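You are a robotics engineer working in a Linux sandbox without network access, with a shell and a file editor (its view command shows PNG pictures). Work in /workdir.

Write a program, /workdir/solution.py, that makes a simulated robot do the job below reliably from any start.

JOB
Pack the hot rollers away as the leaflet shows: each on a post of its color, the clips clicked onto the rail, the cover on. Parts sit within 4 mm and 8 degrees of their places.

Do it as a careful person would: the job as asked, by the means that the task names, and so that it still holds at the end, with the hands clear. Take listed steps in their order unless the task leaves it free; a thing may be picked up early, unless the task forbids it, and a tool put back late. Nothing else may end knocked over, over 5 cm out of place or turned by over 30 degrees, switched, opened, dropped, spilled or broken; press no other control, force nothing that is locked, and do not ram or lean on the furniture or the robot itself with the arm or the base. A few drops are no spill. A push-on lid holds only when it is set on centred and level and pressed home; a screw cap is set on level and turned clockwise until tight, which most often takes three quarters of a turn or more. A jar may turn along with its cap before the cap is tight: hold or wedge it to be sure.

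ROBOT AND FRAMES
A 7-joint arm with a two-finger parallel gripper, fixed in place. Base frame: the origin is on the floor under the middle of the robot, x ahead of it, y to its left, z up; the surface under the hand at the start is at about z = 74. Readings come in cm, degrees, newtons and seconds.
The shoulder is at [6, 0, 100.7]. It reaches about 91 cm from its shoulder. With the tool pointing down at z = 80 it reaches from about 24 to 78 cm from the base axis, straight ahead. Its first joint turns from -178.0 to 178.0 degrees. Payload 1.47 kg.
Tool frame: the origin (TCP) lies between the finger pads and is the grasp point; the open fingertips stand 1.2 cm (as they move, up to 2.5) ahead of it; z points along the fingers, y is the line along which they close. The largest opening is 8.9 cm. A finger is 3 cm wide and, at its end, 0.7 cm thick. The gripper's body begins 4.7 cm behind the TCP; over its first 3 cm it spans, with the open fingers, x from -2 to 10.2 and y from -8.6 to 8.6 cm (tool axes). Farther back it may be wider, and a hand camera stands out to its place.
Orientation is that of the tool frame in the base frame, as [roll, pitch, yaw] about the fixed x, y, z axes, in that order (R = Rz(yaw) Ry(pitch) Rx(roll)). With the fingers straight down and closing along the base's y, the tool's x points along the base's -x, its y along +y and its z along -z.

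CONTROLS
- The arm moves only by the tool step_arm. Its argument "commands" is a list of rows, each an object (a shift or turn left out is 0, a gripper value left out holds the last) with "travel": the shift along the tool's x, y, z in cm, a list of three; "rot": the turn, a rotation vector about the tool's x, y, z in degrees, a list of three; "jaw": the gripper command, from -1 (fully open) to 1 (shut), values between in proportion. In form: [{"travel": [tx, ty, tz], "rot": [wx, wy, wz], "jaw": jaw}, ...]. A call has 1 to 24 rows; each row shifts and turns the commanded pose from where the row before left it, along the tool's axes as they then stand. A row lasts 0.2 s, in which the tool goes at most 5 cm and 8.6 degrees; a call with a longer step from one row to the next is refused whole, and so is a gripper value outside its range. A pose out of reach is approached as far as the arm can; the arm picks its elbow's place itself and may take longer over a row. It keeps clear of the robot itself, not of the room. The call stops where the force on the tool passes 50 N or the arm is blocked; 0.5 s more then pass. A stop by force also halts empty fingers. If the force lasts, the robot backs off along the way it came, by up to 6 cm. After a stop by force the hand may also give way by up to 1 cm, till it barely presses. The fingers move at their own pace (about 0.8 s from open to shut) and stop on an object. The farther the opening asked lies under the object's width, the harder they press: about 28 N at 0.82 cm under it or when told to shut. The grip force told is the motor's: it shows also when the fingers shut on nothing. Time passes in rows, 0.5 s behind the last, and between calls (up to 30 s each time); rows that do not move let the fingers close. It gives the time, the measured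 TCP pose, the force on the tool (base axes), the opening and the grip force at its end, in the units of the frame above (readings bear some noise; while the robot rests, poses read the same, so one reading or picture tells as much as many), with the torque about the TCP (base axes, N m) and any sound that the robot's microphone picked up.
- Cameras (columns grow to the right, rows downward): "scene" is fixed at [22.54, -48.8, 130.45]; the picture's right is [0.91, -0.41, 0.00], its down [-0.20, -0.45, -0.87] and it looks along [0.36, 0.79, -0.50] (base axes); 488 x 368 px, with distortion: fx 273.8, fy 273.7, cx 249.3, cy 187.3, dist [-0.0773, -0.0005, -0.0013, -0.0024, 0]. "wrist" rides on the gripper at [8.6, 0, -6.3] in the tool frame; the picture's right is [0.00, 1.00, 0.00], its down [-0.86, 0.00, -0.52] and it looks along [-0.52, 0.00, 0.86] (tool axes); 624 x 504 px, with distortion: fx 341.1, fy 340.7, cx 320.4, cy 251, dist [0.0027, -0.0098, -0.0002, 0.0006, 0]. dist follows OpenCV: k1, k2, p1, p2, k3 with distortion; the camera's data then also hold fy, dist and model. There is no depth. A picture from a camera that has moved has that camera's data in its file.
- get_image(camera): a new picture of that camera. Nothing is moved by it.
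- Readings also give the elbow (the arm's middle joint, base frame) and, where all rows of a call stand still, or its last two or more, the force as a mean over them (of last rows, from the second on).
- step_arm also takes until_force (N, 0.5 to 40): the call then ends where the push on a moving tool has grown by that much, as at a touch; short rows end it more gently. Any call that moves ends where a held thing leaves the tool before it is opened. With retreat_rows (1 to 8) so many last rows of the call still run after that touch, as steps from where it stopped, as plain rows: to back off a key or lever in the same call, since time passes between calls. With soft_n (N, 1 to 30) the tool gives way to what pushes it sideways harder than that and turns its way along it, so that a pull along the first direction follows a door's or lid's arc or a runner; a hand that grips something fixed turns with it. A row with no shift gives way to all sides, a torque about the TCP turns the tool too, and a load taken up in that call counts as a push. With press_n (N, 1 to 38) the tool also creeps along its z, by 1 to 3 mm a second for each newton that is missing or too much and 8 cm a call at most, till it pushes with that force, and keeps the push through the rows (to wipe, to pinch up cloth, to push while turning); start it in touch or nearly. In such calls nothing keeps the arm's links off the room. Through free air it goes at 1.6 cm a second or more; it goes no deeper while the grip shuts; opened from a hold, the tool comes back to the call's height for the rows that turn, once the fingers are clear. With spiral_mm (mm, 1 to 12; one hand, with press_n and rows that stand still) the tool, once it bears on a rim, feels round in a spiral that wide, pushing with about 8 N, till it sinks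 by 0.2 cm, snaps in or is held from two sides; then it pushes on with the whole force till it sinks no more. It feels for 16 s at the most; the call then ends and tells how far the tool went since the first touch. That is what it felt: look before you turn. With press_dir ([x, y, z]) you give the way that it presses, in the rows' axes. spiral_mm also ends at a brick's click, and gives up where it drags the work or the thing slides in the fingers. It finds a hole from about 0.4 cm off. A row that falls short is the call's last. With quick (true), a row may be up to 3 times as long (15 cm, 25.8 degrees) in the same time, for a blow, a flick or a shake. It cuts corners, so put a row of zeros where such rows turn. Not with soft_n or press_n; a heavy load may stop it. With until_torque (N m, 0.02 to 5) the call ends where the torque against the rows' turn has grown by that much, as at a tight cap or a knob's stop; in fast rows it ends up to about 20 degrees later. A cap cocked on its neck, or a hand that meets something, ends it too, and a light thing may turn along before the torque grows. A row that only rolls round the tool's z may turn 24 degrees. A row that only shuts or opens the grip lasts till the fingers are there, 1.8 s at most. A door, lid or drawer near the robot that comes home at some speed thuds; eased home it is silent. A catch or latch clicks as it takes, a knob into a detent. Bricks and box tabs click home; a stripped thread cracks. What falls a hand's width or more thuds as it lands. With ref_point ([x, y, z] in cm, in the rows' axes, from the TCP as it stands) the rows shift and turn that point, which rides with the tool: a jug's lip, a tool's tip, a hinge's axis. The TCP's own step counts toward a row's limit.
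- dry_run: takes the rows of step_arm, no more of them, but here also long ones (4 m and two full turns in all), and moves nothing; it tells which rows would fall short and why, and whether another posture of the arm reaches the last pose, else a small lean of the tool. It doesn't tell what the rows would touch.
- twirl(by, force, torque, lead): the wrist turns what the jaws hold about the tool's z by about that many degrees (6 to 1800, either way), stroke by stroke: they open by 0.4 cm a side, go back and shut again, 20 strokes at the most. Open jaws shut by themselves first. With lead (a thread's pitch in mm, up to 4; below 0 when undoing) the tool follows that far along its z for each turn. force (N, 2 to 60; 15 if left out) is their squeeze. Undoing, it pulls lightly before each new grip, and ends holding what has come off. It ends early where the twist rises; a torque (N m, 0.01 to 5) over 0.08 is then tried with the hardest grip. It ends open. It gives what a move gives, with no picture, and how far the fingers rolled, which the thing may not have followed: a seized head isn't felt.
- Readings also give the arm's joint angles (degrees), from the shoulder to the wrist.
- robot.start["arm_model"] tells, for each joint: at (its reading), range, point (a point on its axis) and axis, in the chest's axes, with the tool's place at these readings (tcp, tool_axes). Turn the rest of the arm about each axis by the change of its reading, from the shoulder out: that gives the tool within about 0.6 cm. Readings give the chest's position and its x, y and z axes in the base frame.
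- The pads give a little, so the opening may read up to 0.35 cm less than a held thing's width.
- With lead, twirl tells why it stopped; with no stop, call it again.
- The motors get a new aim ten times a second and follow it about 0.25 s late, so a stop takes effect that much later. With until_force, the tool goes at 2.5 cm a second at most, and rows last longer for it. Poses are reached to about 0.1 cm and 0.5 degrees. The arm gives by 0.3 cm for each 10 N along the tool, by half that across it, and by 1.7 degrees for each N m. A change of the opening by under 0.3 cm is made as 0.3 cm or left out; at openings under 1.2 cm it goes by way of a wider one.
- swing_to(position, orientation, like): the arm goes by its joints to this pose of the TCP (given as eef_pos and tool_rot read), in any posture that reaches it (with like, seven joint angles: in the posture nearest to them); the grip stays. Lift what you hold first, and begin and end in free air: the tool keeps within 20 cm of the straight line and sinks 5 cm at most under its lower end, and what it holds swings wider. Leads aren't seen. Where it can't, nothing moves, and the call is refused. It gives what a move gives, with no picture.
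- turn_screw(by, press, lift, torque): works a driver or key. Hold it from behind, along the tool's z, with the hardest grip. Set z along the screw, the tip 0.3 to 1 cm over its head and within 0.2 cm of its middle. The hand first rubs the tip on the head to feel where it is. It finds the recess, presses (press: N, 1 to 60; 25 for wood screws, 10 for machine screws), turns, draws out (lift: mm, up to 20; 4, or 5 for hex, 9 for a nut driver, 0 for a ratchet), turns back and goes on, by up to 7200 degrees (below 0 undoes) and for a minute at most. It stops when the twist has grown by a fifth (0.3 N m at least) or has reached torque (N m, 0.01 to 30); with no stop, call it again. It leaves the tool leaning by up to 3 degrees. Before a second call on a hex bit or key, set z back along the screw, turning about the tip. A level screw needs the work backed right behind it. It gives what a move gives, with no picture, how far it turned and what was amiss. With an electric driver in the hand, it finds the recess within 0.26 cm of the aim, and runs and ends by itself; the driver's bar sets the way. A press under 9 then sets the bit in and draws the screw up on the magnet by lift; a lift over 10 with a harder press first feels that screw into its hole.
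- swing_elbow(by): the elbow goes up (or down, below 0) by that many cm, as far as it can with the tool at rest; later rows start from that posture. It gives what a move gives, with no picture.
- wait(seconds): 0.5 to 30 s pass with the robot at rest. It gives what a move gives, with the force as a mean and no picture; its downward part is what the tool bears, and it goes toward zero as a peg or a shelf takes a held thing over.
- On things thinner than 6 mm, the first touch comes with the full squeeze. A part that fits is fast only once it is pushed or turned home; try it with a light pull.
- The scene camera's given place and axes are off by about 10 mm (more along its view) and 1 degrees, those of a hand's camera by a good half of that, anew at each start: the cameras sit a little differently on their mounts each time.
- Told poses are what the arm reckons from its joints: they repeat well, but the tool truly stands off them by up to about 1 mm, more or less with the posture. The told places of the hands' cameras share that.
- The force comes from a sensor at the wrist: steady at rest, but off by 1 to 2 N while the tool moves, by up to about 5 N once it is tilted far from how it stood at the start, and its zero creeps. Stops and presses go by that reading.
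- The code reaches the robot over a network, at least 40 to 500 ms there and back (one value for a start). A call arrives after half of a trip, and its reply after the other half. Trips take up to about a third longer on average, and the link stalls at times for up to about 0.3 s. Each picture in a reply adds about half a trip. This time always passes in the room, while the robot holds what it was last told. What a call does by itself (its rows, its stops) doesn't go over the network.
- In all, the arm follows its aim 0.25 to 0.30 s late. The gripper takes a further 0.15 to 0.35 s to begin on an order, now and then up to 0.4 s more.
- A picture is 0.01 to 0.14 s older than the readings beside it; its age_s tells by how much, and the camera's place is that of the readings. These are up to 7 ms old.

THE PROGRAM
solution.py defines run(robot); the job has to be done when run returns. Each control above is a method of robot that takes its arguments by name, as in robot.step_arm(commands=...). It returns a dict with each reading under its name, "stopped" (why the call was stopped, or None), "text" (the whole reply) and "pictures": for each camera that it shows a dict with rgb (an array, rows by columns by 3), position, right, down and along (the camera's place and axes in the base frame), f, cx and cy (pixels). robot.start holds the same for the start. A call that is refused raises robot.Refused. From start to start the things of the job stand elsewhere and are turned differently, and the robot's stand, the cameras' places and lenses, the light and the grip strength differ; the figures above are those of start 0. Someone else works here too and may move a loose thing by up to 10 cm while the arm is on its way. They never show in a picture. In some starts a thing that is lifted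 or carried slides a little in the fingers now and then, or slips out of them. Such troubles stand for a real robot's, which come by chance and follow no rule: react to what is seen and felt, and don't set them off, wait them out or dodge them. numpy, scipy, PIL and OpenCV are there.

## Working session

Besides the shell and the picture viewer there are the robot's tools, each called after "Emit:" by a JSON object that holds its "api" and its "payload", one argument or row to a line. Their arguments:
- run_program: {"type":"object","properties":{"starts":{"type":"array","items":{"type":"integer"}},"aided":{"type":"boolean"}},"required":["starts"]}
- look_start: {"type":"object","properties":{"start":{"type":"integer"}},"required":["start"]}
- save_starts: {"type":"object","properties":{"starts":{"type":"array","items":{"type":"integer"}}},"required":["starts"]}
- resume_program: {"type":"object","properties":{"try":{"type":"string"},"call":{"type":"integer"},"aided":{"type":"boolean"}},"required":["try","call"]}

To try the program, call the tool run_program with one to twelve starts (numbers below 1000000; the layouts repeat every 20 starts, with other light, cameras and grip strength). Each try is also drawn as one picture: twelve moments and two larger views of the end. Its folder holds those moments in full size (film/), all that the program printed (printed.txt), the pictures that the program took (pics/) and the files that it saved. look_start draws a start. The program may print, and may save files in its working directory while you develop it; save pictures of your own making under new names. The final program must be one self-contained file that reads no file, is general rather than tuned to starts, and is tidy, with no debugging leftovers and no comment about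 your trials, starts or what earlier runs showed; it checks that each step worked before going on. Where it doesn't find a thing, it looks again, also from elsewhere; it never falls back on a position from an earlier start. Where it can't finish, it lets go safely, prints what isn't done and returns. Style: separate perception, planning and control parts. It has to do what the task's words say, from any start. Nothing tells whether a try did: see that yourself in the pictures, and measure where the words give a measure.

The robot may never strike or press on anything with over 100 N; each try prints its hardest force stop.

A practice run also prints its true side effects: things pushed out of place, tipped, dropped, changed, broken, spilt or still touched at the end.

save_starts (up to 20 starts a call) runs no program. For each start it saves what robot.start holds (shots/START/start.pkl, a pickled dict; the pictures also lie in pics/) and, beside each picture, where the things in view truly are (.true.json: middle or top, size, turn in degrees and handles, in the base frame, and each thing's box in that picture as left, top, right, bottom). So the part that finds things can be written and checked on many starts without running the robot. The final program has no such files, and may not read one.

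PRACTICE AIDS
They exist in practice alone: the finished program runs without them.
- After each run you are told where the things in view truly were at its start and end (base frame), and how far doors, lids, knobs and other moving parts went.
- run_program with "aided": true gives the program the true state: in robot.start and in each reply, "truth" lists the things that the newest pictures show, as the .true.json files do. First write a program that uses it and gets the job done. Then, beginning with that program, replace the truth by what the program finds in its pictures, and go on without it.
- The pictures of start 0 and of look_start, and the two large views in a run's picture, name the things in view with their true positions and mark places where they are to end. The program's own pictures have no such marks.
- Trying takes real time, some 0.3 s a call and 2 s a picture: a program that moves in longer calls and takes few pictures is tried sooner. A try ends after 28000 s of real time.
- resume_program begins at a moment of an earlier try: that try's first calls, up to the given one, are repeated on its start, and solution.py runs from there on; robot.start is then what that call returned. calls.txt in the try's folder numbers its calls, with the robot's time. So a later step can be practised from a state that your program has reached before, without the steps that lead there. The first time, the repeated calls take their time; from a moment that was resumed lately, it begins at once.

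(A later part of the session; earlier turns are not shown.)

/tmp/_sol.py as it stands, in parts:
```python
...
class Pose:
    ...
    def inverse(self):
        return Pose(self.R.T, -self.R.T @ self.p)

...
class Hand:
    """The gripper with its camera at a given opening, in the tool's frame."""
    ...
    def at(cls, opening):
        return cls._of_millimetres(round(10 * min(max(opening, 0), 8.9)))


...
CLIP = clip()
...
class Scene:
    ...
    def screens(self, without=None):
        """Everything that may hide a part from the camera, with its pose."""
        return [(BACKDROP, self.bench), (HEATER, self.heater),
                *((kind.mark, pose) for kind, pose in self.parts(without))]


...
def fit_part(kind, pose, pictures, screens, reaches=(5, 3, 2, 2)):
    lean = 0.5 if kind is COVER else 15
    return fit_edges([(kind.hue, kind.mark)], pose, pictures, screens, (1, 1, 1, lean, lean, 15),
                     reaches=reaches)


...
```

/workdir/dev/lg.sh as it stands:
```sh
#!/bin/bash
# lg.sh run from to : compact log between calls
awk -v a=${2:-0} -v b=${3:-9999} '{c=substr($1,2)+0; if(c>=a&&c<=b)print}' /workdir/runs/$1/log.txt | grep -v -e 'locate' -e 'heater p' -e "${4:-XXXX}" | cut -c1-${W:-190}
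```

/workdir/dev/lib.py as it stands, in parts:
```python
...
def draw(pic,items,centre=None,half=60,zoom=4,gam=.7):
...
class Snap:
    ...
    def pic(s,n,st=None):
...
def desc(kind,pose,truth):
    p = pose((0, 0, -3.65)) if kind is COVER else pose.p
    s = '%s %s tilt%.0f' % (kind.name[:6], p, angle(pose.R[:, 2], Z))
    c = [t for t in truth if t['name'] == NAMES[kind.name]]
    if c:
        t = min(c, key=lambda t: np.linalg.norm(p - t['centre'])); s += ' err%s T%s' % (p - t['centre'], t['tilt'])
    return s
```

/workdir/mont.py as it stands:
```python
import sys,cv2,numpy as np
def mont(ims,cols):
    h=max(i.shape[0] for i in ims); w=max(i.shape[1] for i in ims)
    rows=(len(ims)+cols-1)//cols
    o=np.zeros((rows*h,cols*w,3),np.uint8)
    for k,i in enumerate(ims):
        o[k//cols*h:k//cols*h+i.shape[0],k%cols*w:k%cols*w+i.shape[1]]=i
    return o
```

```bash
cd /workdir; ls runs/013_start21; sed -n '783,789p' runs/013_start21/calls.txt | cut -c1-300; for s in 20 21 23 25 29 31; do echo == $s; awk '/pick.*|inspect True cover/{if($0~/inspect True cover/)f=1} f' runs/013_start$s/log.txt | grep -e 'insert seat' -e 'step_arm 6' -e seated -e held -e 'heater p'| cut -c1-175| uniq; done
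```

```text
calls.txt
d
film
film.png
log.txt
pics
printed.txt
solution.py
783 1443.1 s swing_to
784 1443.2 s get_image
785 1444.2 s step_arm
786 1448.6 s step_arm
787 1450.3 s step_arm
788 1451.6 s step_arm
789 1453.8 s step_arm
== 20
[685 1324s]     step_arm 6 [46.78 66.61 85.36] F [0.  0.3 0.5] w 3.52   
[691 1335s] r143 held p177 0.82 n82 moved [ 0.09 -0.02  0.03] [ 0.    0.   -0.01] cover [54.11 36.01 91.55] tilt0 err[ 0.01 -0.09  0.15] T0 0.0s
[691 1335s]   heater p177 0.73 n82 [54.08 36.03 74.92] -89.7
[691 1335s] insert seat 0 shift [0. 0. 0.] target [54.06 36.65 88.92] tilt 20
[693 1341s]     step_arm 6 [54.05 36.58 89.64] F [ 0.2  0.3 -1.7] w 1.6   
[694 1343s]     step_arm 6 [54.09 36.65 89.3 ] F [ 0.1 -0.2 -0.5] w 1.6 stopped in row 8:  
[704 1360s]   heater p180 0.76 n400 [54.09 36.09 74.89] -89.82
[704 1360s]   heater p180 0.76 n400 [54.09 36.09 74.89] -89.83
[704 1360s] r144 seated False 0 0.94 n257 [-0.01  0.05  0.22] cover [54.21 36.11 83.6 ] tilt1 err[ 0.01  0.01 -0.1 ] T2
[710 1368s]   heater p183 0.81 n427 [54.11 36.09 74.91] -89.78
[710 1368s] r145 seated False 0 0.98 n256 [-0.01  0.05  0.2 ] cover [54.25 36.09 83.61] tilt1 err[ 0.05 -0.01 -0.09] T2
[721 1387s]     step_arm 6 [54.15 36.12 88.8 ] F [0.3 0.3 0.7] w 3.44   
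[725 1391s] r150 held p188 0.75 n86 moved [0.09 0.03 0.  ] [ 0.    0.01 -0.  ] cover [54.11 35.96 91.47] tilt0 err[ 0.01 -0.14  0.07] T0 0.0s
[725 1391s]   heater p188 0.85 n103 [54.08 36.09 74.92] -89.87
[725 1391s] insert seat 0 shift [0. 0. 0.] target [54.1  36.21 88.55] tilt 0
[727 1396s]     step_arm 6 [54.07 36.14 88.98] F [ 0.1  0.  -1.6] w 1.6   
[728 1399s]     step_arm 6 [54.07 36.16 88.6 ] F [ 0.2  0.1 -1.5] w 1.6 stopped in row 10  
[739 1420s]   heater p191 0.78 n408 [54.1  36.07 74.93] -89.81
[739 1420s] r151 seated True 0 0.98 n256 [-0.06  0.01 -0.06] cover [54.13 36.14 83.37] tilt0 err[ 0.03 -0.06 -0.03] T0
== 21
[708 1319s]     step_arm 6 [57.05 63.17 85.61] F [ 0.5  0.2 -0.1] w 3.52   
[714 1326s] r154 held p189 0.84 n84 moved [ 0.01 -0.01  0.49] [-0. -0. -0.] cover [59.09 31.4  91.04] tilt0 err[ 0.09  0.4  -0.16] T1 0.3s
[714 1326s]   heater p189 0.91 n53 [59.02 31.2  74.9 ] -89.95
[716 1328s] r155 held p190 0.84 n84 moved [-0.03  0.02  0.01] [0. 0. 0.] cover [59.03 31.25 91.42] tilt0 err[ 0.03  0.35 -0.18] T1 0.0s
[716 1328s]   heater p190 0.91 n51 [58.99 31.18 74.91] -89.86
[716 1328s] insert seat 0 shift [0. 0. 0.] target [59.   30.17 89.43] tilt 30
[718 1333s]     step_arm 6 [58.98 30.13 90.05] F [ 0.6  0.3 -2.2] w 1.61   
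[719 1336s]     step_arm 6 [58.93 30.23 89.5 ] F [ 0.   1.3 -1.1] w 1.61 stopped in row 11  
[729 1353s]   heater p193 0.82 n410 [59.   31.2  74.85] -89.76
[729 1353s] r156 seated False 0 0.91 n258 [0.21 0.02 0.2 ] cover [58.98 30.91 83.55] tilt1 err[-0.12  0.11 -0.15] T1
[735 1363s]   heater p196 0.84 n404 [59.02 31.16 74.88] -89.69
[735 1363s] r157 seated False 0 0.86 n256 [0.2  0.03 0.18] cover [59.07 30.89 83.56] tilt1 err[-0.03  0.09 -0.14] T1
[746 1381s]     step_arm 6 [59.01 31.02 88.8 ] F [ 0.7 -0.2  0.3] w 3.48   
[750 1385s] r162 held p201 0.78 n86 moved [0.05 0.03 0.  ] [0.   0.   0.01] cover [58.98 31.06 91.37] tilt0 err[-0.02  0.16 -0.03] T1 0.0s
[750 1385s]   heater p201 0.83 n109 [58.97 31.24 74.9 ] -89.97
[750 1385s] insert seat 0 shift [0. 0. 0.] target [59.   31.32 88.55] tilt 0
[752 1391s]     step_arm 6 [58.99 31.37 89.11] F [ 0.  -0.4 -1.6] w 1.61   
[753 1393s]     step_arm 6 [59.01 31.31 88.81] F [ 0.  -0.4 -1.5] w 1.61 stopped in row 8:  
[763 1411s]   heater p204 0.82 n390 [58.98 31.23 74.86] -89.68
[763 1411s]   heater p204 0.82 n390 [58.98 31.23 74.86] -89.67
[763 1411s] r163 seated False 0 0.91 n258 [-0.12  0.02  0.18] cover [58.99 31.44 83.54] tilt1 err[-0.11  0.14 -0.16] T1
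[769 1421s]   heater p207 0.85 n407 [59.02 31.18 74.89] -89.7
[769 1421s] r164 seated False 0 0.88 n256 [-0.1   0.04  0.19] cover [59.11 31.38 83.58] tilt2 err[ 0.01  0.08 -0.12] T1
[780 1439s]     step_arm 6 [59.06 31.27 88.79] F [ 0.7  0.4 -0.5] w 3.48   
[784 1443s] r169 held p212 0.79 n86 moved [-0.03  0.02 -0.  ] [-0.   -0.    0.01] cover [59.03 31.21 91.44] tilt0 err[-0.07  0.11 -0.06] T1 0.0s
[784 1443s]   heater p212 0.82 n109 [58.98 31.26 74.9 ] -89.76
[784 1443s] insert seat 0 shift [0. 0. 0.] target [59.   31.23 88.57] tilt 0
[786 1449s]     step_arm 6 [59.   31.3  89.04] F [ 0.4  0.3 -2.2] w 1.61   
[787 1450s]     step_arm 6 [58.92 31.12 88.81] F [ 0.3  0.1 -2.6] w 1.61 stopped in row 6: {'stops so far': '1, the hardest at 50 N'} 
[797 1469s]   heater p215 0.82 n389 [59.04 31.27 74.9 ] -89.45
[797 1469s] r170 seated True 0 0.91 n258 [-0.03 -0.18 -0.06] cover [58.85 31.31 83.33] tilt0 err[-0.05  0.21 -0.07] T0
== 23
[617 1313s]     step_arm 6 [41.98 69.93 85.54] F [-1.8  0.   1.1] w 3.51   
[622 1322s] r131 held p160 0.96 n83 moved [-0.05 -0.03  0.03] [-0.  0. -0.] cover [54.03 46.18 91.41] tilt0 err[ 0.03 -0.02 -0.09] T0 0.0s
[622 1322s]   heater p160 0.98 n62 [54.09 45.99 74.91] -89.98
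[622 1322s] insert seat 0 shift [0. 0. 0.] target [54.06 45.33 89.08] tilt 30
[624 1329s]     step_arm 6 [54.1  45.32 89.73] F [-1.7 -0.3 -1.3] w 1.6   
[625 1332s]     step_arm 6 [54.13 45.34 89.32] F [-2.5 -0.4  1.3] w 1.6 stopped in row 11  
[635 1354s]   heater p163 0.85 n403 [54.1  45.99 74.9 ] -89.9
[635 1354s] r132 seated False 0 0.95 n255 [-0.04  0.11  0.18] cover [54.27 46.03 83.58] tilt1 err[-0.03  0.03 -0.12] T2
[641 1365s]   heater p166 0.84 n410 [54.09 45.99 74.9 ] -89.82
[641 1365s] r133 seated False 0 0.95 n257 [-0.02  0.11  0.2 ] cover [54.26 46.02 83.6 ] tilt1 err[-0.04  0.02 -0.1 ] T2
[651 1386s]     step_arm 6 [54.15 46.05 88.79] F [-1.3 -0.1  0.8] w 3.44   
[655 1391s] r138 held p171 0.91 n74 moved [ 0.06  0.07 -0.  ] [ 0.   -0.    0.01] cover [54.17 46.08 91.41] tilt0 err[0.07 0.08 0.01] T1 0.0s
[655 1391s]   heater p171 0.85 n126 [54.11 45.95 74.91] -89.77
[655 1391s] insert seat 0 shift [0. 0. 0.] target [54.03 45.93 88.59] tilt 0
[657 1397s]     step_arm 6 [53.96 45.91 89.16] F [-1.1  0.  -1.6] w 1.6   
[658 1400s]     step_arm 6 [54.05 45.92 88.83] F [-0.8  0.2 -1.2] w 1.6 stopped in row 9:  
[668 1418s]   heater p174 0.84 n404 [54.09 45.98 74.91] -89.93
[668 1418s] r139 seated False 0 0.96 n257 [0.09 0.02 0.17] cover [54.1  45.81 83.58] tilt1 err[ 0.    0.01 -0.02] T1
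[674 1428s]   heater p177 0.87 n365 [54.13 46.01 74.86] -89.87
[674 1428s] r140 seated False 0 0.96 n257 [ 0.1  -0.02  0.23] cover [54.16 45.84 83.59] tilt1 err[ 0.06  0.04 -0.01] T1
[685 1451s]     step_arm 6 [54.17 45.89 88.86] F [-1.1  0.   0.6] w 3.51   
[689 1456s] r145 held p182 0.84 n86 moved [-0.02 -0.01  0.  ] [ 0.  0. -0.] cover [54.15 46.04 91.4 ] tilt0 err[-0.05 -0.06 -0.  ] T1 0.0s
[689 1456s]   heater p182 0.82 n114 [54.09 46.03 74.91] -89.96
[689 1456s] insert seat 0 shift [0. 0. 0.] target [54.08 46.04 88.61] tilt 0
[691 1462s]     step_arm 6 [54.04 45.98 89.14] F [-1.2 -0.1 -1.7] w 1.6   
[692 1465s]     step_arm 6 [54.14 46.1  88.93] F [-1.4 -0.6 -0.2] w 1.6 stopped in row 9:  
[703 1488s]   heater p185 0.84 n407 [54.09 45.98 74.93] -89.82
[703 1488s] r146 seated False 0 0.96 n257 [-0.09  0.13  0.18] cover [54.27 46.07 83.61] tilt1 err[-0.03 -0.03 -0.09] T2
[709 1499s]   heater p188 0.84 n410 [54.09 45.98 74.91] -89.84
[709 1499s] r147 seated False 0 0.95 n259 [-0.09  0.12  0.19] cover [54.27 46.07 83.61] tilt1 err[-0.03 -0.03 -0.09] T2
[720 1522s]     step_arm 6 [54.14 46.04 88.77] F [-1.   0.   0.7] w 3.51   
[724 1527s] r152 held p193 0.90 n86 moved [ 0.05  0.06 -0.  ] [ 0.   -0.    0.01] cover [54.17 46.04 91.4 ] tilt0 err[0.07 0.04 0.  ] T0 0.0s
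[724 1527s]   heater p193 0.81 n125 [54.11 45.95 74.92] -89.8
[724 1527s] insert seat 0 shift [0. 0. 0.] target [54.05 45.88 88.57] tilt 0
[726 1534s]     step_arm 6 [54.1  45.85 89.08] F [-1.1 -0.1 -1.7] w 1.6   
[727 1536s]     step_arm 6 [54.08 45.88 88.87] F [-1.4 -0.5  0. ] w 1.6 stopped in row 8:  
[737 1554s]   heater p196 0.87 n405 [54.1  45.98 74.91] -89.89
[737 1554s]   heater p196 0.87 n405 [54.1  45.98 74.91] -89.88
[737 1554s] r153 seated False 0 0.96 n256 [ 0.06 -0.06  0.17] cover [54.11 45.93 83.58] tilt1 err[ 0.01  0.03 -0.02] T2
[743 1566s]   heater p199 0.85 n407 [54.1  45.97 74.93] -89.85
[743 1566s] r154 seated False 0 0.95 n257 [ 0.07 -0.07  0.18] cover [54.1  45.91 83.61] tilt1 err[0.   0.01 0.01] T2
[753 1587s]     step_arm 6 [54.03 45.89 88.83] F [-1.1  0.   0.7] w 3.49   
[757 1591s] r159 held p204 0.86 n73 moved [ 0.02  0.09 -0.  ] [ 0.01 -0.    0.01] cover [54.17 45.93 91.37] tilt0 err[ 0.07  0.03 -0.13] T0 0.0s
[757 1591s]   heater p204 0.86 n122 [54.12 45.94 74.91] -89.81
[757 1591s] insert seat 0 shift [0. 0. 0.] target [54.02 45.91 88.63] tilt 0
[759 1598s]     step_arm 6 [54.11 46.01 89.22] F [-1.1  0.  -1.7] w 1.6   
[760 1600s]     step_arm 6 [54.06 45.97 88.9 ] F [-1.4 -0.1  0.6] w 1.6 stopped in row 8:  
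[770 1618s]   heater p207 0.84 n404 [54.09 45.99 74.91] -89.88
[770 1618s] r160 seated False 0 0.96 n256 [0.06 0.02 0.18] cover [54.17 45.93 83.59] tilt1 err[-0.03  0.03 -0.01] T2
[776 1629s]   heater p210 0.87 n367 [54.14 46.02 74.86] -89.79
[776 1629s] r161 seated False 0 0.95 n257 [ 0.06 -0.01  0.21] cover [54.21 45.95 83.57] tilt1 err[ 0.01  0.05 -0.03] T2
[786 1650s]     step_arm 6 [54.06 45.86 88.79] F [-1.1  0.1  0.5] w 3.49   
[790 1655s] r166 held p215 0.79 n86 moved [ 0.12 -0.01  0.  ] [ 0.  0. -0.] cover [54.22 45.91 91.55] tilt0 err[ 0.02 -0.19  0.15] T1 0.0s
[790 1655s]   heater p215 0.85 n114 [54.07 46.02 74.91] -90.01
[790 1655s] insert seat 0 shift [0. 0. 0.] target [54.06 46.12 88.59] tilt 0
[792 1661s]     step_arm 6 [53.95 46.09 89.18] F [-1.1 -0.1 -1.5] w 1.6   
[793 1664s]     step_arm 6 [54.02 46.08 88.5 ] F [-1.3  0.2 -1.2] w 1.6 stopped in row 11  
[804 1687s]   heater p218 0.81 n406 [54.08 46.05 74.9 ] -89.99
[804 1687s] r167 seated True 0 0.96 n256 [ 0.03  0.03 -0.05] cover [54.11 46.02 83.35] tilt0 err[ 0.01  0.02 -0.05] T0
== 25
[620 1392s]     step_arm 6 [-11.2   44.16  85.01] F [ 0.  -0.4  1.4] w 3.47   
[625 1401s] r136 held p169 0.84 n69 moved [0.15 0.03 0.  ] [0. 0. 0.] cover [18.65 49.05 91.4 ] tilt0 err[-0.25 -0.05  0.1 ] T0 0.0s
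[625 1401s]   heater p169 0.82 n135 [18.91 49.06 74.91] 0.25
[625 1401s] insert seat 0 shift [0. 0. 0.] target [19.07 49.03 88.53] tilt 0
[627 1408s]     step_arm 6 [19.19 49.06 89.13] F [-0.7 -0.8  0.2] w 1.6   
[628 1410s]     step_arm 6 [19.12 49.08 88.89] F [-0.6 -0.5 -0.1] w 1.6 stopped in row 8:  
[638 1432s]   heater p172 0.84 n408 [18.89 49.06 74.92] 0.19
[638 1432s] r137 seated False 0 0.95 n256 [0.2  0.08 0.17] cover [19.15 49.12 83.59] tilt1 err[-0.05  0.02 -0.11] T1
[644 1445s]   heater p175 0.75 n380 [18.84 49.05 74.89] 0.16
[644 1445s] r138 seated False 0 0.95 n257 [0.18 0.08 0.21] cover [19.1  49.04 83.6 ] tilt2 err[-0.1  -0.06 -0.1 ] T1
[655 1469s]     step_arm 6 [19.02 49.14 88.77] F [-0.4 -0.1  1.6] w 3.53   
[659 1474s] r143 held p180 0.89 n71 moved [0.08 0.02 0.  ] [-0.    0.   -0.01] cover [18.92 49.04 91.45] tilt0 err[-0.08 -0.06  0.05] T1 0.0s
[659 1474s]   heater p180 0.92 n112 [18.84 49.02 74.91] 0.07
[659 1474s] insert seat 0 shift [0. 0. 0.] target [18.75 49.05 88.59] tilt 0
[661 1481s]     step_arm 6 [18.75 49.03 89.28] F [-0.3 -0.4 -1. ] w 1.6   
[662 1484s]     step_arm 6 [18.83 49.   88.56] F [-0.4 -0.4 -0.6] w 1.6 stopped in row 12  
[672 1505s]   heater p183 0.76 n382 [18.88 49.07 74.87] 0.24
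[672 1505s] r144 seated True 0 0.95 n256 [-0.04  0.04 -0.04] cover [18.82 49.08 83.33] tilt0 err[-0.08 -0.02 -0.07] T0
== 29
[653 1198s]     step_arm 6 [-9.99 46.28 85.23] F [0.9 0.  0.6] w 3.48   
[659 1204s] r142 held p175 0.55 n86 moved [ 0.04 -0.05  0.  ] [-0.01  0.   -0.01] cover [18.97 48.99 91.43] tilt0 err[ 0.07 -0.11  0.33] T1 0.0s
[659 1204s]   heater p175 0.82 n121 [19.03 49.02 74.92] 0.33
[659 1204s] insert seat 0 shift [0. 0. 0.] target [19.07 49.07 88.6 ] tilt 0
[661 1210s]     step_arm 6 [19.07 49.12 89.19] F [ 0.6  0.4 -0.7] w 1.59   
[662 1212s]     step_arm 6 [19.09 49.14 89.15] F [ 0.7 -0.4  0.5] w 1.59 stopped in row 6:  
[672 1230s]   heater p178 0.82 n407 [19.03 49.   74.91] 0.28
[672 1230s] r143 seated False 0 0.97 n256 [0.05 0.04 0.2 ] cover [19.07 49.15 83.62] tilt2 err[ 0.07 -0.05 -0.08] T2
[679 1245s]   heater p181 0.80 n382 [19.03 49.03 74.91] 0.34
[679 1245s] r144 seated False 0 0.95 n256 [0.03 0.03 0.21] cover [19.07 49.12 83.62] tilt1 err[ 0.07 -0.08 -0.08] T2
[689 1264s]     step_arm 6 [19.02 49.05 88.86] F [0.7 0.4 0. ] w 3.48   
[693 1268s] r149 held p186 0.78 n86 moved [0.06 0.02 0.  ] [ 0.  0. -0.] cover [19.08 49.   91.46] tilt0 err[ 0.08 -0.1  -0.04] T1 0.0s
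[693 1268s]   heater p186 0.87 n105 [19.02 49.03 74.93] 0.27
[693 1268s] insert seat 0 shift [0. 0. 0.] target [18.91 49.04 88.65] tilt 0
[695 1273s]     step_arm 6 [18.89 49.1  89.31] F [ 0.7  0.4 -2.1] w 1.59   
[696 1276s]     step_arm 6 [18.88 49.09 88.93] F [0.7 0.2 0.3] w 1.59 stopped in row 9:  
[706 1294s]   heater p189 0.81 n381 [19.04 49.03 74.89] 0.35
[706 1294s] r150 seated False 0 0.94 n256 [-0.12  0.06  0.21] cover [18.92 49.16 83.6 ] tilt1 err[ 0.02 -0.04 -0.1 ] T2
[713 1309s]   heater p192 0.81 n405 [19.02 49.02 74.91] 0.22
[713 1309s] r151 seated False 0 0.96 n256 [-0.11  0.09  0.19] cover [18.91 49.21 83.6 ] tilt2 err[ 0.01  0.01 -0.1 ] T2
[724 1328s]     step_arm 6 [18.87 49.05 88.79] F [0.4 0.4 0.3] w 3.48   
[728 1332s] r156 held p197 0.82 n86 moved [ 0.01 -0.03 -0.  ] [-0. -0.  0.] cover [18.99 49.02 91.4 ] tilt0 err[-0.11  0.02  0.  ] T0 0.0s
[728 1332s]   heater p197 0.88 n122 [19.05 49.02 74.92] 0.35
[728 1332s] insert seat 0 shift [0. 0. 0.] target [19.04 49.05 88.6 ] tilt 0
[730 1338s]     step_arm 6 [19.   48.96 89.11] F [ 0.7  0.6 -2. ] w 1.59   
[731 1341s]     step_arm 6 [19.05 49.08 88.59] F [ 0.7  0.4 -1.7] w 1.59 stopped in row 11  
[741 1359s]   heater p200 0.85 n407 [19.03 49.03 74.9 ] 0.33
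[741 1359s] r157 seated True 0 0.96 n256 [ 0.08  0.06 -0.06] cover [19.1  49.1  83.34] tilt0 err[ 0.   -0.   -0.06] T0
== 31
[672 1260s]     step_arm 6 [ 2.66 71.94 85.23] F [ 0.7 -1.  -0.3] w 3.53   
[677 1266s] r145 held p177 0.86 n71 moved [0.03 0.07 0.01] [0.   0.   0.01] cover [26.92 56.61 91.37] tilt0 err[ 0.02 -0.09  0.17] T0 0.0s
[677 1266s]   heater p177 0.89 n74 [26.86 56.75 74.91] -44.88
[677 1266s] insert seat 0 shift [0. 0. 0.] target [26.69 57.01 88.8 ] tilt 10
[679 1272s]     step_arm 6 [26.64 57.09 89.39] F [ 1.  -1.5  0. ] w 1.6   
[680 1274s]     step_arm 6 [26.62 57.1  89.39] F [ 0.8 -1.7 -1.5] w 1.6 stopped in row 5:  
[689 1289s]   heater p180 0.81 n421 [26.88 56.76 74.87] -44.74
[689 1289s] r146 seated False 0 0.93 n258 [-0.02 -0.06  0.42] cover [26.81 56.83 83.79] tilt2 err[-0.09  0.03 -0.11] T2
[695 1299s]   heater p183 0.77 n402 [26.89 56.75 74.91] -44.78
[695 1299s] r147 seated False 0 0.93 n253 [-0.02 -0.04  0.43] cover [26.82 56.84 83.84] tilt2 err[-0.08  0.04 -0.06] T2
[705 1315s]     step_arm 6 [26.86 56.71 89.05] F [ 0.7 -1.4 -0.3] w 3.44   
[709 1320s] r152 held p188 0.83 n86 moved [0.06 0.01 0.  ] [-0.  0.  0.] cover [26.9  56.78 91.44] tilt0 err[-0.1   0.08  0.04] T1 0.0s
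[709 1320s]   heater p188 0.89 n123 [26.93 56.71 74.91] -44.69
[709 1320s] insert seat 0 shift [0. 0. 0.] target [26.97 56.65 88.58] tilt 0
[711 1325s]     step_arm 6 [26.89 56.7  89.24] F [ 0.8 -0.8 -2.6] w 1.6   
[712 1328s]     step_arm 6 [26.98 56.68 88.88] F [ 0.6 -1.2 -0.9] w 1.6 stopped in row 9:  
[721 1342s]   heater p191 0.79 n400 [26.89 56.73 74.89] -44.78
[721 1342s] r153 seated False 0 0.93 n256 [0.11 0.02 0.21] cover [27.03 56.71 83.6 ] tilt1 err[-0.07  0.01 -0.1 ] T2
[728 1354s]   heater p194 0.79 n388 [26.9  56.75 74.89] -44.78
[728 1354s] r154 seated False 0 0.96 n257 [0.12 0.04 0.2 ] cover [27.03 56.73 83.59] tilt1 err[-0.07  0.03 -0.11] T2
[738 1373s]     step_arm 6 [26.94 56.6  88.86] F [ 0.9 -1.2 -0.3] w 3.47   
[742 1377s] r159 held p199 0.80 n86 moved [0.05 0.03 0.  ] [ 0. -0.  0.] cover [26.88 56.84 91.37] tilt0 err[-0.02  0.14 -0.03] T1 0.0s
[742 1377s]   heater p199 0.87 n122 [26.92 56.71 74.91] -44.74
[742 1377s] insert seat 0 shift [0. 0. 0.] target [26.94 56.65 88.64] tilt 0
[744 1383s]     step_arm 6 [27.   56.62 89.16] F [ 0.7 -1.5 -2.7] w 1.6   
[745 1385s]     step_arm 6 [26.96 56.58 88.92] F [ 1.  -0.9 -2.6] w 1.6 stopped in row 9:  
[754 1400s]   heater p202 0.80 n401 [26.91 56.75 74.9 ] -44.79
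[754 1400s] r160 seated True 0 0.93 n255 [ 0.16 -0.07 -0.03] cover [26.96 56.58 83.36] tilt0 err[-0.04  0.08 -0.04] T0
```

```bash
cd /workdir; cat dev/cover_only.py; cat > /tmp/st.py <<'E'
import re,glob,numpy as np
T=[];F=[]
for f in glob.glob('/workdir/runs/01[123]_start*/log.txt'):
    for l in open(f):
        m=re.search(r"locate \('([\d.]+) n(\d+)', 'clip \[(.*?)\] tilt(\d+) err\[(.*?)\] T(\d+)",l)
        if m:
            sc,n=float(m[1]),int(m[2]); p=np.array(m[3].split(),float); e=np.linalg.norm(np.array(m[5].split(),float))
            dt=abs(int(m[4])-int(m[6]))
            (T if e<0.4 and dt<12 else F).append((sc,n,p[2],e,dt))
T=np.array(T);F=np.array(F)
print(len(T),len(F)); print('true pct',np.percentile(T[:,0],[0,1,2,5,10,25,50,75]).round(2), 'n',np.percentile(T[:,1],[0,1,2,5,10,50]))
np.set_printoptions(suppress=True,precision=2)
print('true low'); print(T[np.argsort(T[:,0])][:25].tolist())
print('true high z', T[T[:,2]>78].round(2).tolist())
print('false high'); print(F[np.argsort(-F[:,0])][:45].round(2).tolist())
E
python3 /tmp/st.py | sed 's/\([0-9]\.[0-9][0-9]\)[0-9]*/\1/g'
```

```text
def _cover_only(self):
    self.survey()
    self.pack(COVER)
Job.run = _cover_only
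_insert = Job.insert
def _off_insert(self, place, shift):
    _S['ins'] = _S.get('ins', 0) + 1
    rng = np.random.RandomState(int(abs(self.scene.heater.p[0] * 1000)))
    if _S['ins'] == 1 and rng.rand() < 0.6:
        shift = shift + 0.33 * heading(rng.rand() * 360)
    return _insert(self, place, shift)
Job.insert = _off_insert
469 2366
true pct [0.43 0.48 0.54 0.65 0.7  0.73 0.76 0.78] n [241.   312.6  344.08 385.   473.8  553.  ]
true low
[[0.43, 433.0, 75.88, 0.37, 5.0], [0.44, 709.0, 75.76, 0.19, 10.0], [0.46, 343.0, 75.56, 0.39, 8.0], [0.46, 385.0, 76.01, 0.30, 2.0], [0.47, 335.0, 75.52, 0.33, 3.0], [0.48, 424.0, 75.48, 0.31, 5.0], [0.49, 370.0, 75.62, 0.22, 2.0], [0.51, 299.0, 75.64, 0.24, 2.0], [0.53, 525.0, 75.53, 0.28, 2.0], [0.54, 720.0, 75.49, 0.33, 0.0], [0.54, 512.0, 75.52, 0.29, 2.0], [0.55, 242.0, 75.89, 0.36, 2.0], [0.57, 568.0, 75.56, 0.25, 2.0], [0.57, 473.0, 75.87, 0.17, 2.0], [0.57, 537.0, 75.59, 0.22, 1.0], [0.61, 389.0, 75.57, 0.36, 9.0], [0.61, 394.0, 75.68, 0.20, 0.0], [0.63, 559.0, 75.76, 0.06, 0.0], [0.63, 737.0, 75.68, 0.13, 0.0], [0.64, 726.0, 75.75, 0.09, 0.0], [0.64, 533.0, 75.82, 0.04, 0.0], [0.64, 404.0, 75.63, 0.26, 5.0], [0.65, 341.0, 75.07, 0.26, 5.0], [0.65, 711.0, 75.57, 0.05, 0.0], [0.65, 766.0, 75.77, 0.05, 1.0]]
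true high z []
false high
[[0.85, 44.0, 74.71, 20.85, 25.0], [0.84, 37.0, 75.06, 7.45, 90.0], [0.84, 29.0, 75.22, 6.77, 101.0], [0.83, 37.0, 78.87, 17.05, 30.0], [0.78, 48.0, 75.02, 17.67, 8.0], [0.74, 71.0, 75.18, 8.54, 84.0], [0.73, 144.0, 74.61, 14.65, 7.0], [0.72, 156.0, 75.07, 6.59, 104.0], [0.72, 56.0, 78.69, 15.64, 7.0], [0.71, 57.0, 75.46, 5.68, 102.0], [0.7, 110.0, 74.69, 6.88, 65.0], [0.7, 158.0, 75.35, 6.35, 86.0], [0.69, 157.0, 76.15, 17.35, 67.0], [0.69, 66.0, 79.46, 12.62, 3.0], [0.69, 174.0, 75.65, 6.21, 84.0], [0.68, 65.0, 75.18, 5.93, 104.0], [0.68, 46.0, 78.45, 14.4, 0.0], [0.68, 187.0, 76.38, 5.77, 82.0], [0.67, 171.0, 75.08, 20.64, 67.0], [0.67, 166.0, 75.06, 6.58, 138.0], [0.67, 152.0, 75.09, 6.93, 87.0], [0.66, 137.0, 76.24, 7.69, 130.0], [0.66, 145.0, 75.41, 7.68, 50.0], [0.66, 106.0, 74.46, 6.99, 147.0], [0.66, 149.0, 79.26, 2.97, 89.0], [0.66, 179.0, 74.78, 20.12, 8.0], [0.65, 138.0, 74.83, 5.99, 5.0], [0.65, 164.0, 75.01, 6.73, 87.0], [0.65, 151.0, 74.62, 10.1, 15.0], [0.65, 109.0, 75.27, 10.22, 85.0], [0.65, 163.0, 75.51, 6.23, 98.0], [0.65, 148.0, 75.2, 14.08, 12.0], [0.64, 211.0, 75.37, 15.24, 40.0], [0.64, 84.0, 75.25, 5.88, 108.0], [0.64, 152.0, 76.07, 7.5, 12.0], [0.64, 213.0, 76.16, 6.08, 75.0], [0.64, 133.0, 75.18, 6.38, 82.0], [0.64, 65.0, 75.37, 14.04, 109.0], [0.64, 172.0, 75.14, 6.56, 94.0], [0.64, 152.0, 74.21, 7.37, 84.0], [0.64, 127.0, 75.6, 10.37, 78.0], [0.63, 285.0, 76.99, 5.63, 39.0], [0.63, 135.0, 75.24, 21.8, 65.0], [0.63, 174.0, 74.95, 18.65, 59.0], [0.63, 148.0, 74.99, 6.62, 79.0]]
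```

```bash
cd /workdir; cat > /tmp/a.py <<'E'
exec(open('/workdir/dev/lib.py').read())
s=Snap('013_start33','r039'); s2=Snap('013_start33','r123')
ph=[t for t in s2.scene.loose if t.kind is CLIP and t.pose.p[2]>79]
print(len(s.pics), s.d['low'], s.d['high'])
ims=[draw(p,[(CLIP.mark,t.pose,True) for t in ph],centre=ph[0].pose.p,half=130,zoom=2) for p in s.pics[:3]]
cv2.imwrite('/tmp/ph.png',np.hstack(ims))
E
python3 /tmp/a.py
```

```text
3 [-17.53 -24.  ] [ 8.47 -4.55]
```

View /tmp/ph.png

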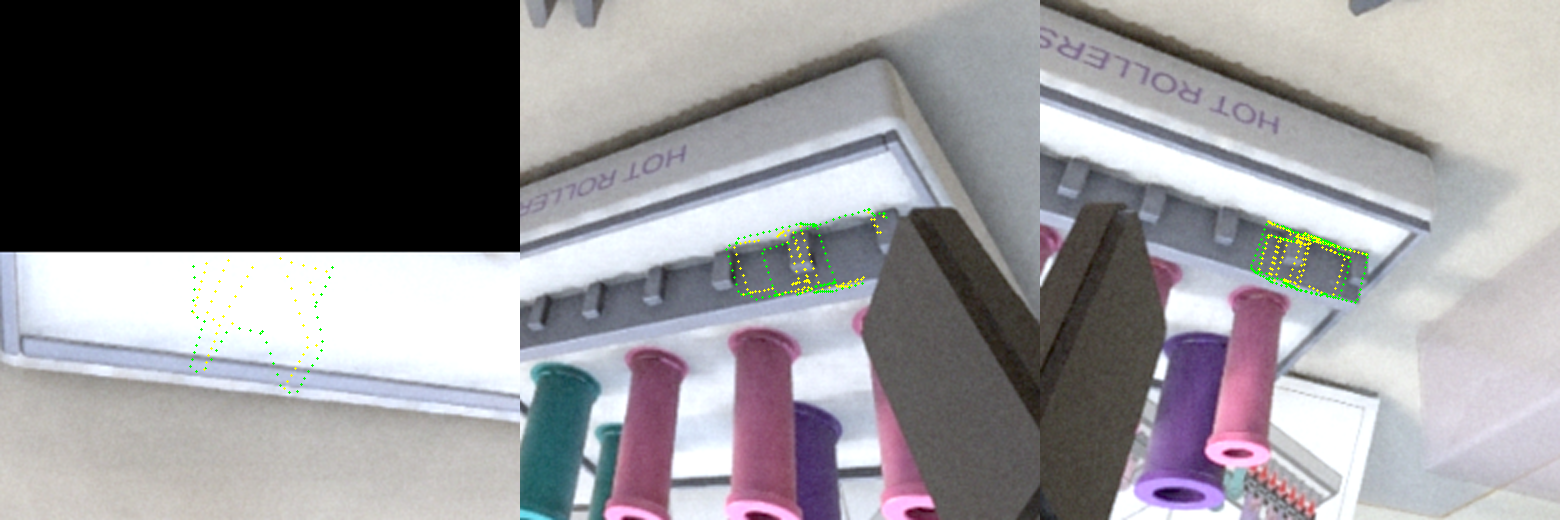

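```bash
cd /workdir; for f in runs/01[0123]_start*/log.txt; do grep -B7 'slipped out' $f | grep -v -e locate -e 'heater p' | awk -v f=$(basename $(dirname $f)) '{a[NR]=$0} /slipped/{print f, substr(a[NR-2],1,100), "|", substr(a[NR-1],1,110)}'; done | tr -s ' '; echo; grep -h -B6 'closed to' runs/01[23]_start*/log.txt | grep -e transfer -e 'step_arm' -e 'closed' | cut -c1-150
```

```text
011_start6 [50 98s] step_arm [-6.13 47.57 85.04] F [ 0.2 -0.8 0.4] w 1.59 | [51 100s] step_arm [-6.11 47.65 92.62] F [ 0.3 0.4 -0.1] w 0.0 stopped in row 6: 
013_start20 [174 334s] step_arm [67.28 11.98 81.18] F [-0.2 0. 0.4] w 2.2 | [175 335s] step_arm [67.26 11.92 88.32] F [0.2 0. 0.2] w 0.0 stopped in row 5: 
013_start20 [320 594s] swing_to [41.33 38.8 86.9 ] F [ 3.7 -3.2 0.5] w 0.0 the held thing le | [320 594s] posture off [ 38. 18. 0. 108. -0. 55. 128.] [ 49. 17. -1. 113. 0. 51. 90.]
013_start21 [480 894s] set down clip [42.51 38.34 76.68] tilt0 err[-0.19 0.04 -7.72] T1 target [40.31 39.09 77. | [481 897s] step_arm 4 [40.38 39.03 82.21] F [ 0.3 0.6 -0.5] w 0.0 stopped in row 9: 
013_start21 [525 988s] set down clip [54.65 8.39 76.68] tilt0 err[ 0.05 -0.01 -7.62] T1 target [55.76 6.38 77. | [526 991s] step_arm 4 [55.79 6.38 81.31] F [ 0.5 -0.5 -0.2] w 0.0 stopped in row 12 
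013_start25 [410 918s] swing_to [41.66 42.74 86.14] F [-0.6 -0.2 0.9] w 0.0 the held thing le | [410 918s] posture off [ 77. -2. 0. 126. -0. 56. 77.] [ 50. 23. -0. 105. 0. 52. 110.]
013_start25 [534 1200s] step_arm [41.61 42.73 78.69] F [-0.6 -0.5 1.5] w 2.2 | [535 1202s] step_arm [41.59 42.65 85.54] F [-0.7 -0.9 0.9] w 0.0 stopped in row 5: 
013_start29 [373 706s] swing_to [43.33 45.31 88.6 ] F [-0.6 0.3 -1.1] w 0.0 the held thing le | [373 706s] posture off [ 33. 56. 0. 57. 46. 106. -130.] [ 34. 47. 0. 71. 42. 92. -1
013_start29 [391 739s] step_arm [46.47 39.18 77.93] F [0.4 0.5 0. ] w 2.29 | [392 741s] step_arm [46.45 39.13 83.77] F [ 0.2 0.5 -0.2] w 0.0 stopped in row 5: 
013_start33 [304 560s] step_arm [51.73 17.59 78.1 ] F [-0.4 0.1 -0.6] w 2.27 | [306 564s] swing_to [48.16 26.06 87.1 ] F [-0.3 0.2 -0.5] w 0.0 the held thing le {'heard': 'thud'} 
013_start33 [659 1214s] set down clip [52.61 18.31 76.69] tilt0 err[ 0.01 0.11 -7.51] T0 target [52.58 18.28 78 | [660 1217s] step_arm 4 [52.58 18.33 82.02] F [-0.2 0.1 -0.4] w 0.0 stopped in row 12 
013_start33 [806 1488s] step_arm [52.61 18.3 78.64] F [-0.6 -0.2 -0.7] w 2.21 | [808 1491s] swing_to [52.56 18.23 86.19] F [-0.6 -0.2 -0.7] w 0.0 the held thing le 

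[404 785s] r081 transfer 0.8s ('aim', 2, 'w', np.float64(2.257939969447829), 'lean', 90, 'tilt', 0, 'open', np.float64(2.857939969447829), array([ 59.
[406 793s]     step_arm  [39.   54.37 85.25] F [-0.3  0.  -0.2] w 2.89   
[408 798s]     step_arm 6 [39.04 54.39 77.71] F [ 0.   0.1 -0.2] w 2.89   
[409 799s]     step_arm  [39.04 54.4  77.73] F [-0.2  0.2  0. ] w 0.0   
[410 800s]     step_arm  [39.04 54.4  77.73] F [ 0.   0.1 -0.3] w 2.89   
[410 800s] LET GO <run_path>.Mishap: the fingers closed to 0.0 cm
[439 943s] r087 transfer 0.2s ('aim', 1, 'w', 2.2, 'lean', 60, 'tilt', 31, 'open', 4.2, array([ 38.,  60.,   0.,  44.,   8., 106.,  13.]))
[442 950s]     step_arm  [49.05 38.14 85.58] F [ 0.5  1.7 -0.2] w 4.22   
[444 955s]     step_arm 6 [48.96 38.15 77.94] F [ 0.7  2.1 -0.3] w 4.22   
[445 957s]     step_arm  [48.95 38.12 77.97] F [ 0.5  2.2 -0.1] w 0.0   
[446 959s]     step_arm  [48.95 38.12 77.97] F [ 0.6  2.1 -0.1] w 4.22   
[446 959s] LET GO <run_path>.Mishap: the fingers closed to 0.0 cm
[214 394s] r041 transfer 0.1s ('aim', 1, 'w', 2.2, 'lean', 60, 'tilt', 30, 'open', 4.2, array([ 48.,  42.,   0.,  79., -32.,  69., -66.]))
[216 400s]     step_arm  [55.05 39.17 85.54] F [-0.3  0.2  0.6] w 4.2   
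[218 404s]     step_arm 6 [55.04 39.12 77.93] F [-0.1  0.3  1.1] w 4.2   
[219 405s]     step_arm  [55.04 39.13 77.95] F [-0.1  0.2  1.1] w 0.0   
[220 407s]     step_arm  [55.04 39.12 77.95] F [-0.1  0.2  1.1] w 4.17   
[220 407s] LET GO <run_path>.Mishap: the fingers closed to 0.0 cm
[321 588s] r061 transfer 0.1s ('aim', 1, 'w', 2.2, 'lean', 60, 'tilt', 29, 'open', 4.2, array([ 36.,  -1.,   0., 139., -35.,  55., -52.]))
[323 595s]     step_arm  [41.22 14.56 85.55] F [-0.4 -0.3 -0.6] w 4.16   
[325 599s]     step_arm 6 [41.12 14.57 78.07] F [-0.4  0.  -0.8] w 4.16   
[326 601s]     step_arm  [41.1  14.55 78.05] F [-0.4 -0.1 -0.4] w 0.0   
[327 603s]     step_arm  [41.1  14.55 78.05] F [-0.4  0.  -0.4] w 4.22   
[327 603s] LET GO <run_path>.Mishap: the fingers closed to 0.0 cm
```

```bash
cd /workdir; dev/lg.sh 013_start31 205 235 'step_arm  ' | head -12;  dev/lg.sh 013_start24 436 456 'step_arm  ' | head -12; cat > /tmp/a.py <<'E'
exec(open('/workdir/dev/lib.py').read())
ims=[]
for run,r in (('013_start31','r042'),('013_start24','r088'),('013_start33','r062'),('012_start26','r082')):
    s=Snap(run,r); t=s.scene.loose[s.d['thing']]; n=s.pics[-1].n+1
    sh,tr=pickle.load(open(s.dir+'p%03d.pkl'%n,'rb'))
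    p=s.pic(n); 
    cam=p.camera; tool=p.told@(s.tool.inverse()@s.pics[-1].told).inverse()
    p.hand=[(Hand.at(4.2).front,tool)]
    f=fit_part(t.kind,t.pose,[p],s.scene.screens(without=t)); print(run,f.score,f.count,desc(t.kind,t.pose,p.truth))
    ims.append(draw(p,[(t.kind.mark,t.pose,True)],centre=t.pose.p,half=100,zoom=2))
cv2.imwrite('/tmp/ph.png',np.hstack(ims))
E
python3 /tmp/a.py
```

```text
[207 382s] r039 seated True 2 0.82 n70 [ 0.12  0.02 -0.06] pink r [20.96 61.69 81.56] tilt3 err[-0.04 -0.01 -0.04] T0
[207 382s] insert -> True
[214 394s] r040 scan 0.8s loose [0, 0, 0, 7, 1] gone []
[214 394s] inspect True clip [55.63 38.35 75.82] tilt90 err[-0.07  0.05  0.02] T90
[214 394s] r041 transfer 0.1s ('aim', 1, 'w', 2.2, 'lean', 60, 'tilt', 30, 'open', 4.2, array([ 48.,  42.,   0.,  79., -32.,  69., -66.]))
[214 394s] r042 pick [55.02 39.14 78.03]
[218 404s]     step_arm 6 [55.04 39.12 77.93] F [-0.1  0.3  1.1] w 4.2   
[220 407s] LET GO <run_path>.Mishap: the fingers closed to 0.0 cm
[228 418s] r043 scan 0.4s loose [0, 0, 0, 7, 1] gone ['clip [55.63 38.35 75.82] tilt90 err[-3.67 -5.25  0.02] T90']
[228 418s]       new clip [59.27 43.56 75.86] tilt89 err[-0.03 -0.04  0.06] T90
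[228 418s] inspect True clip [57.38 28.84 75.11] tilt92 err[-0.02  0.04  0.01] T92
[228 418s] r044 transfer 0.3s ('aim', 2, 'w', 1.8, 'lean', 75, 'tilt', 17, 'open', 3.2, array([27., 46.,  0., 68.,  5., 83., 13.]))
[439 943s] r086 scan 0.5s loose [0, 0, 0, 4, 1] gone []
[439 943s] inspect True clip [48.03 37.79 75.84] tilt91 err[ 0.03 -0.01  0.04] T90
[439 943s] r087 transfer 0.2s ('aim', 1, 'w', 2.2, 'lean', 60, 'tilt', 31, 'open', 4.2, array([ 38.,  60.,   0.,  44.,   8., 106.,  13.]))
[439 943s] r088 pick [48.98 38.19 78.03]
[444 955s]     step_arm 6 [48.96 38.15 77.94] F [ 0.7  2.1 -0.3] w 4.22   
[446 959s] LET GO <run_path>.Mishap: the fingers closed to 0.0 cm
[454 974s] r089 scan 5.4s loose [0, 0, 0, 5, 1] gone []
[454 974s]       new clip [49.19 47.17 75.83] tilt90 err[-0.01 -0.03  0.03] T90
[454 974s] inspect True clip [41.45 57.98 75.82] tilt91 err[ 0.05 -0.02  0.02] T90
[454 974s] r090 transfer 0.6s ('aim', 2, 'w', 2.2, 'lean', 90, 'tilt', 1, 'open', 4.2, array([ 59.,  48.,   0.,  63.,   0.,  68., 125.]))
[454 974s] r091 pick [41.45 57.95 78.77]
013_start31 0.7163560727076386 159 clip [55.63 38.35 75.82] tilt90 err[-0.07  0.05  0.02] T90
013_start24 0.774224452904621 162 clip [48.03 37.79 75.84] tilt91 err[ 0.03 -0.01  0.04] T90
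013_start33 0.6994680816108104 164 clip [41.48 13.59 75.85] tilt89 err[-0.02  0.09  0.05] T90
012_start26 0.6609512856824985 175 clip [38.61 55.16 75.83] tilt90 err[ 0.11 -0.04  0.03] T90
```

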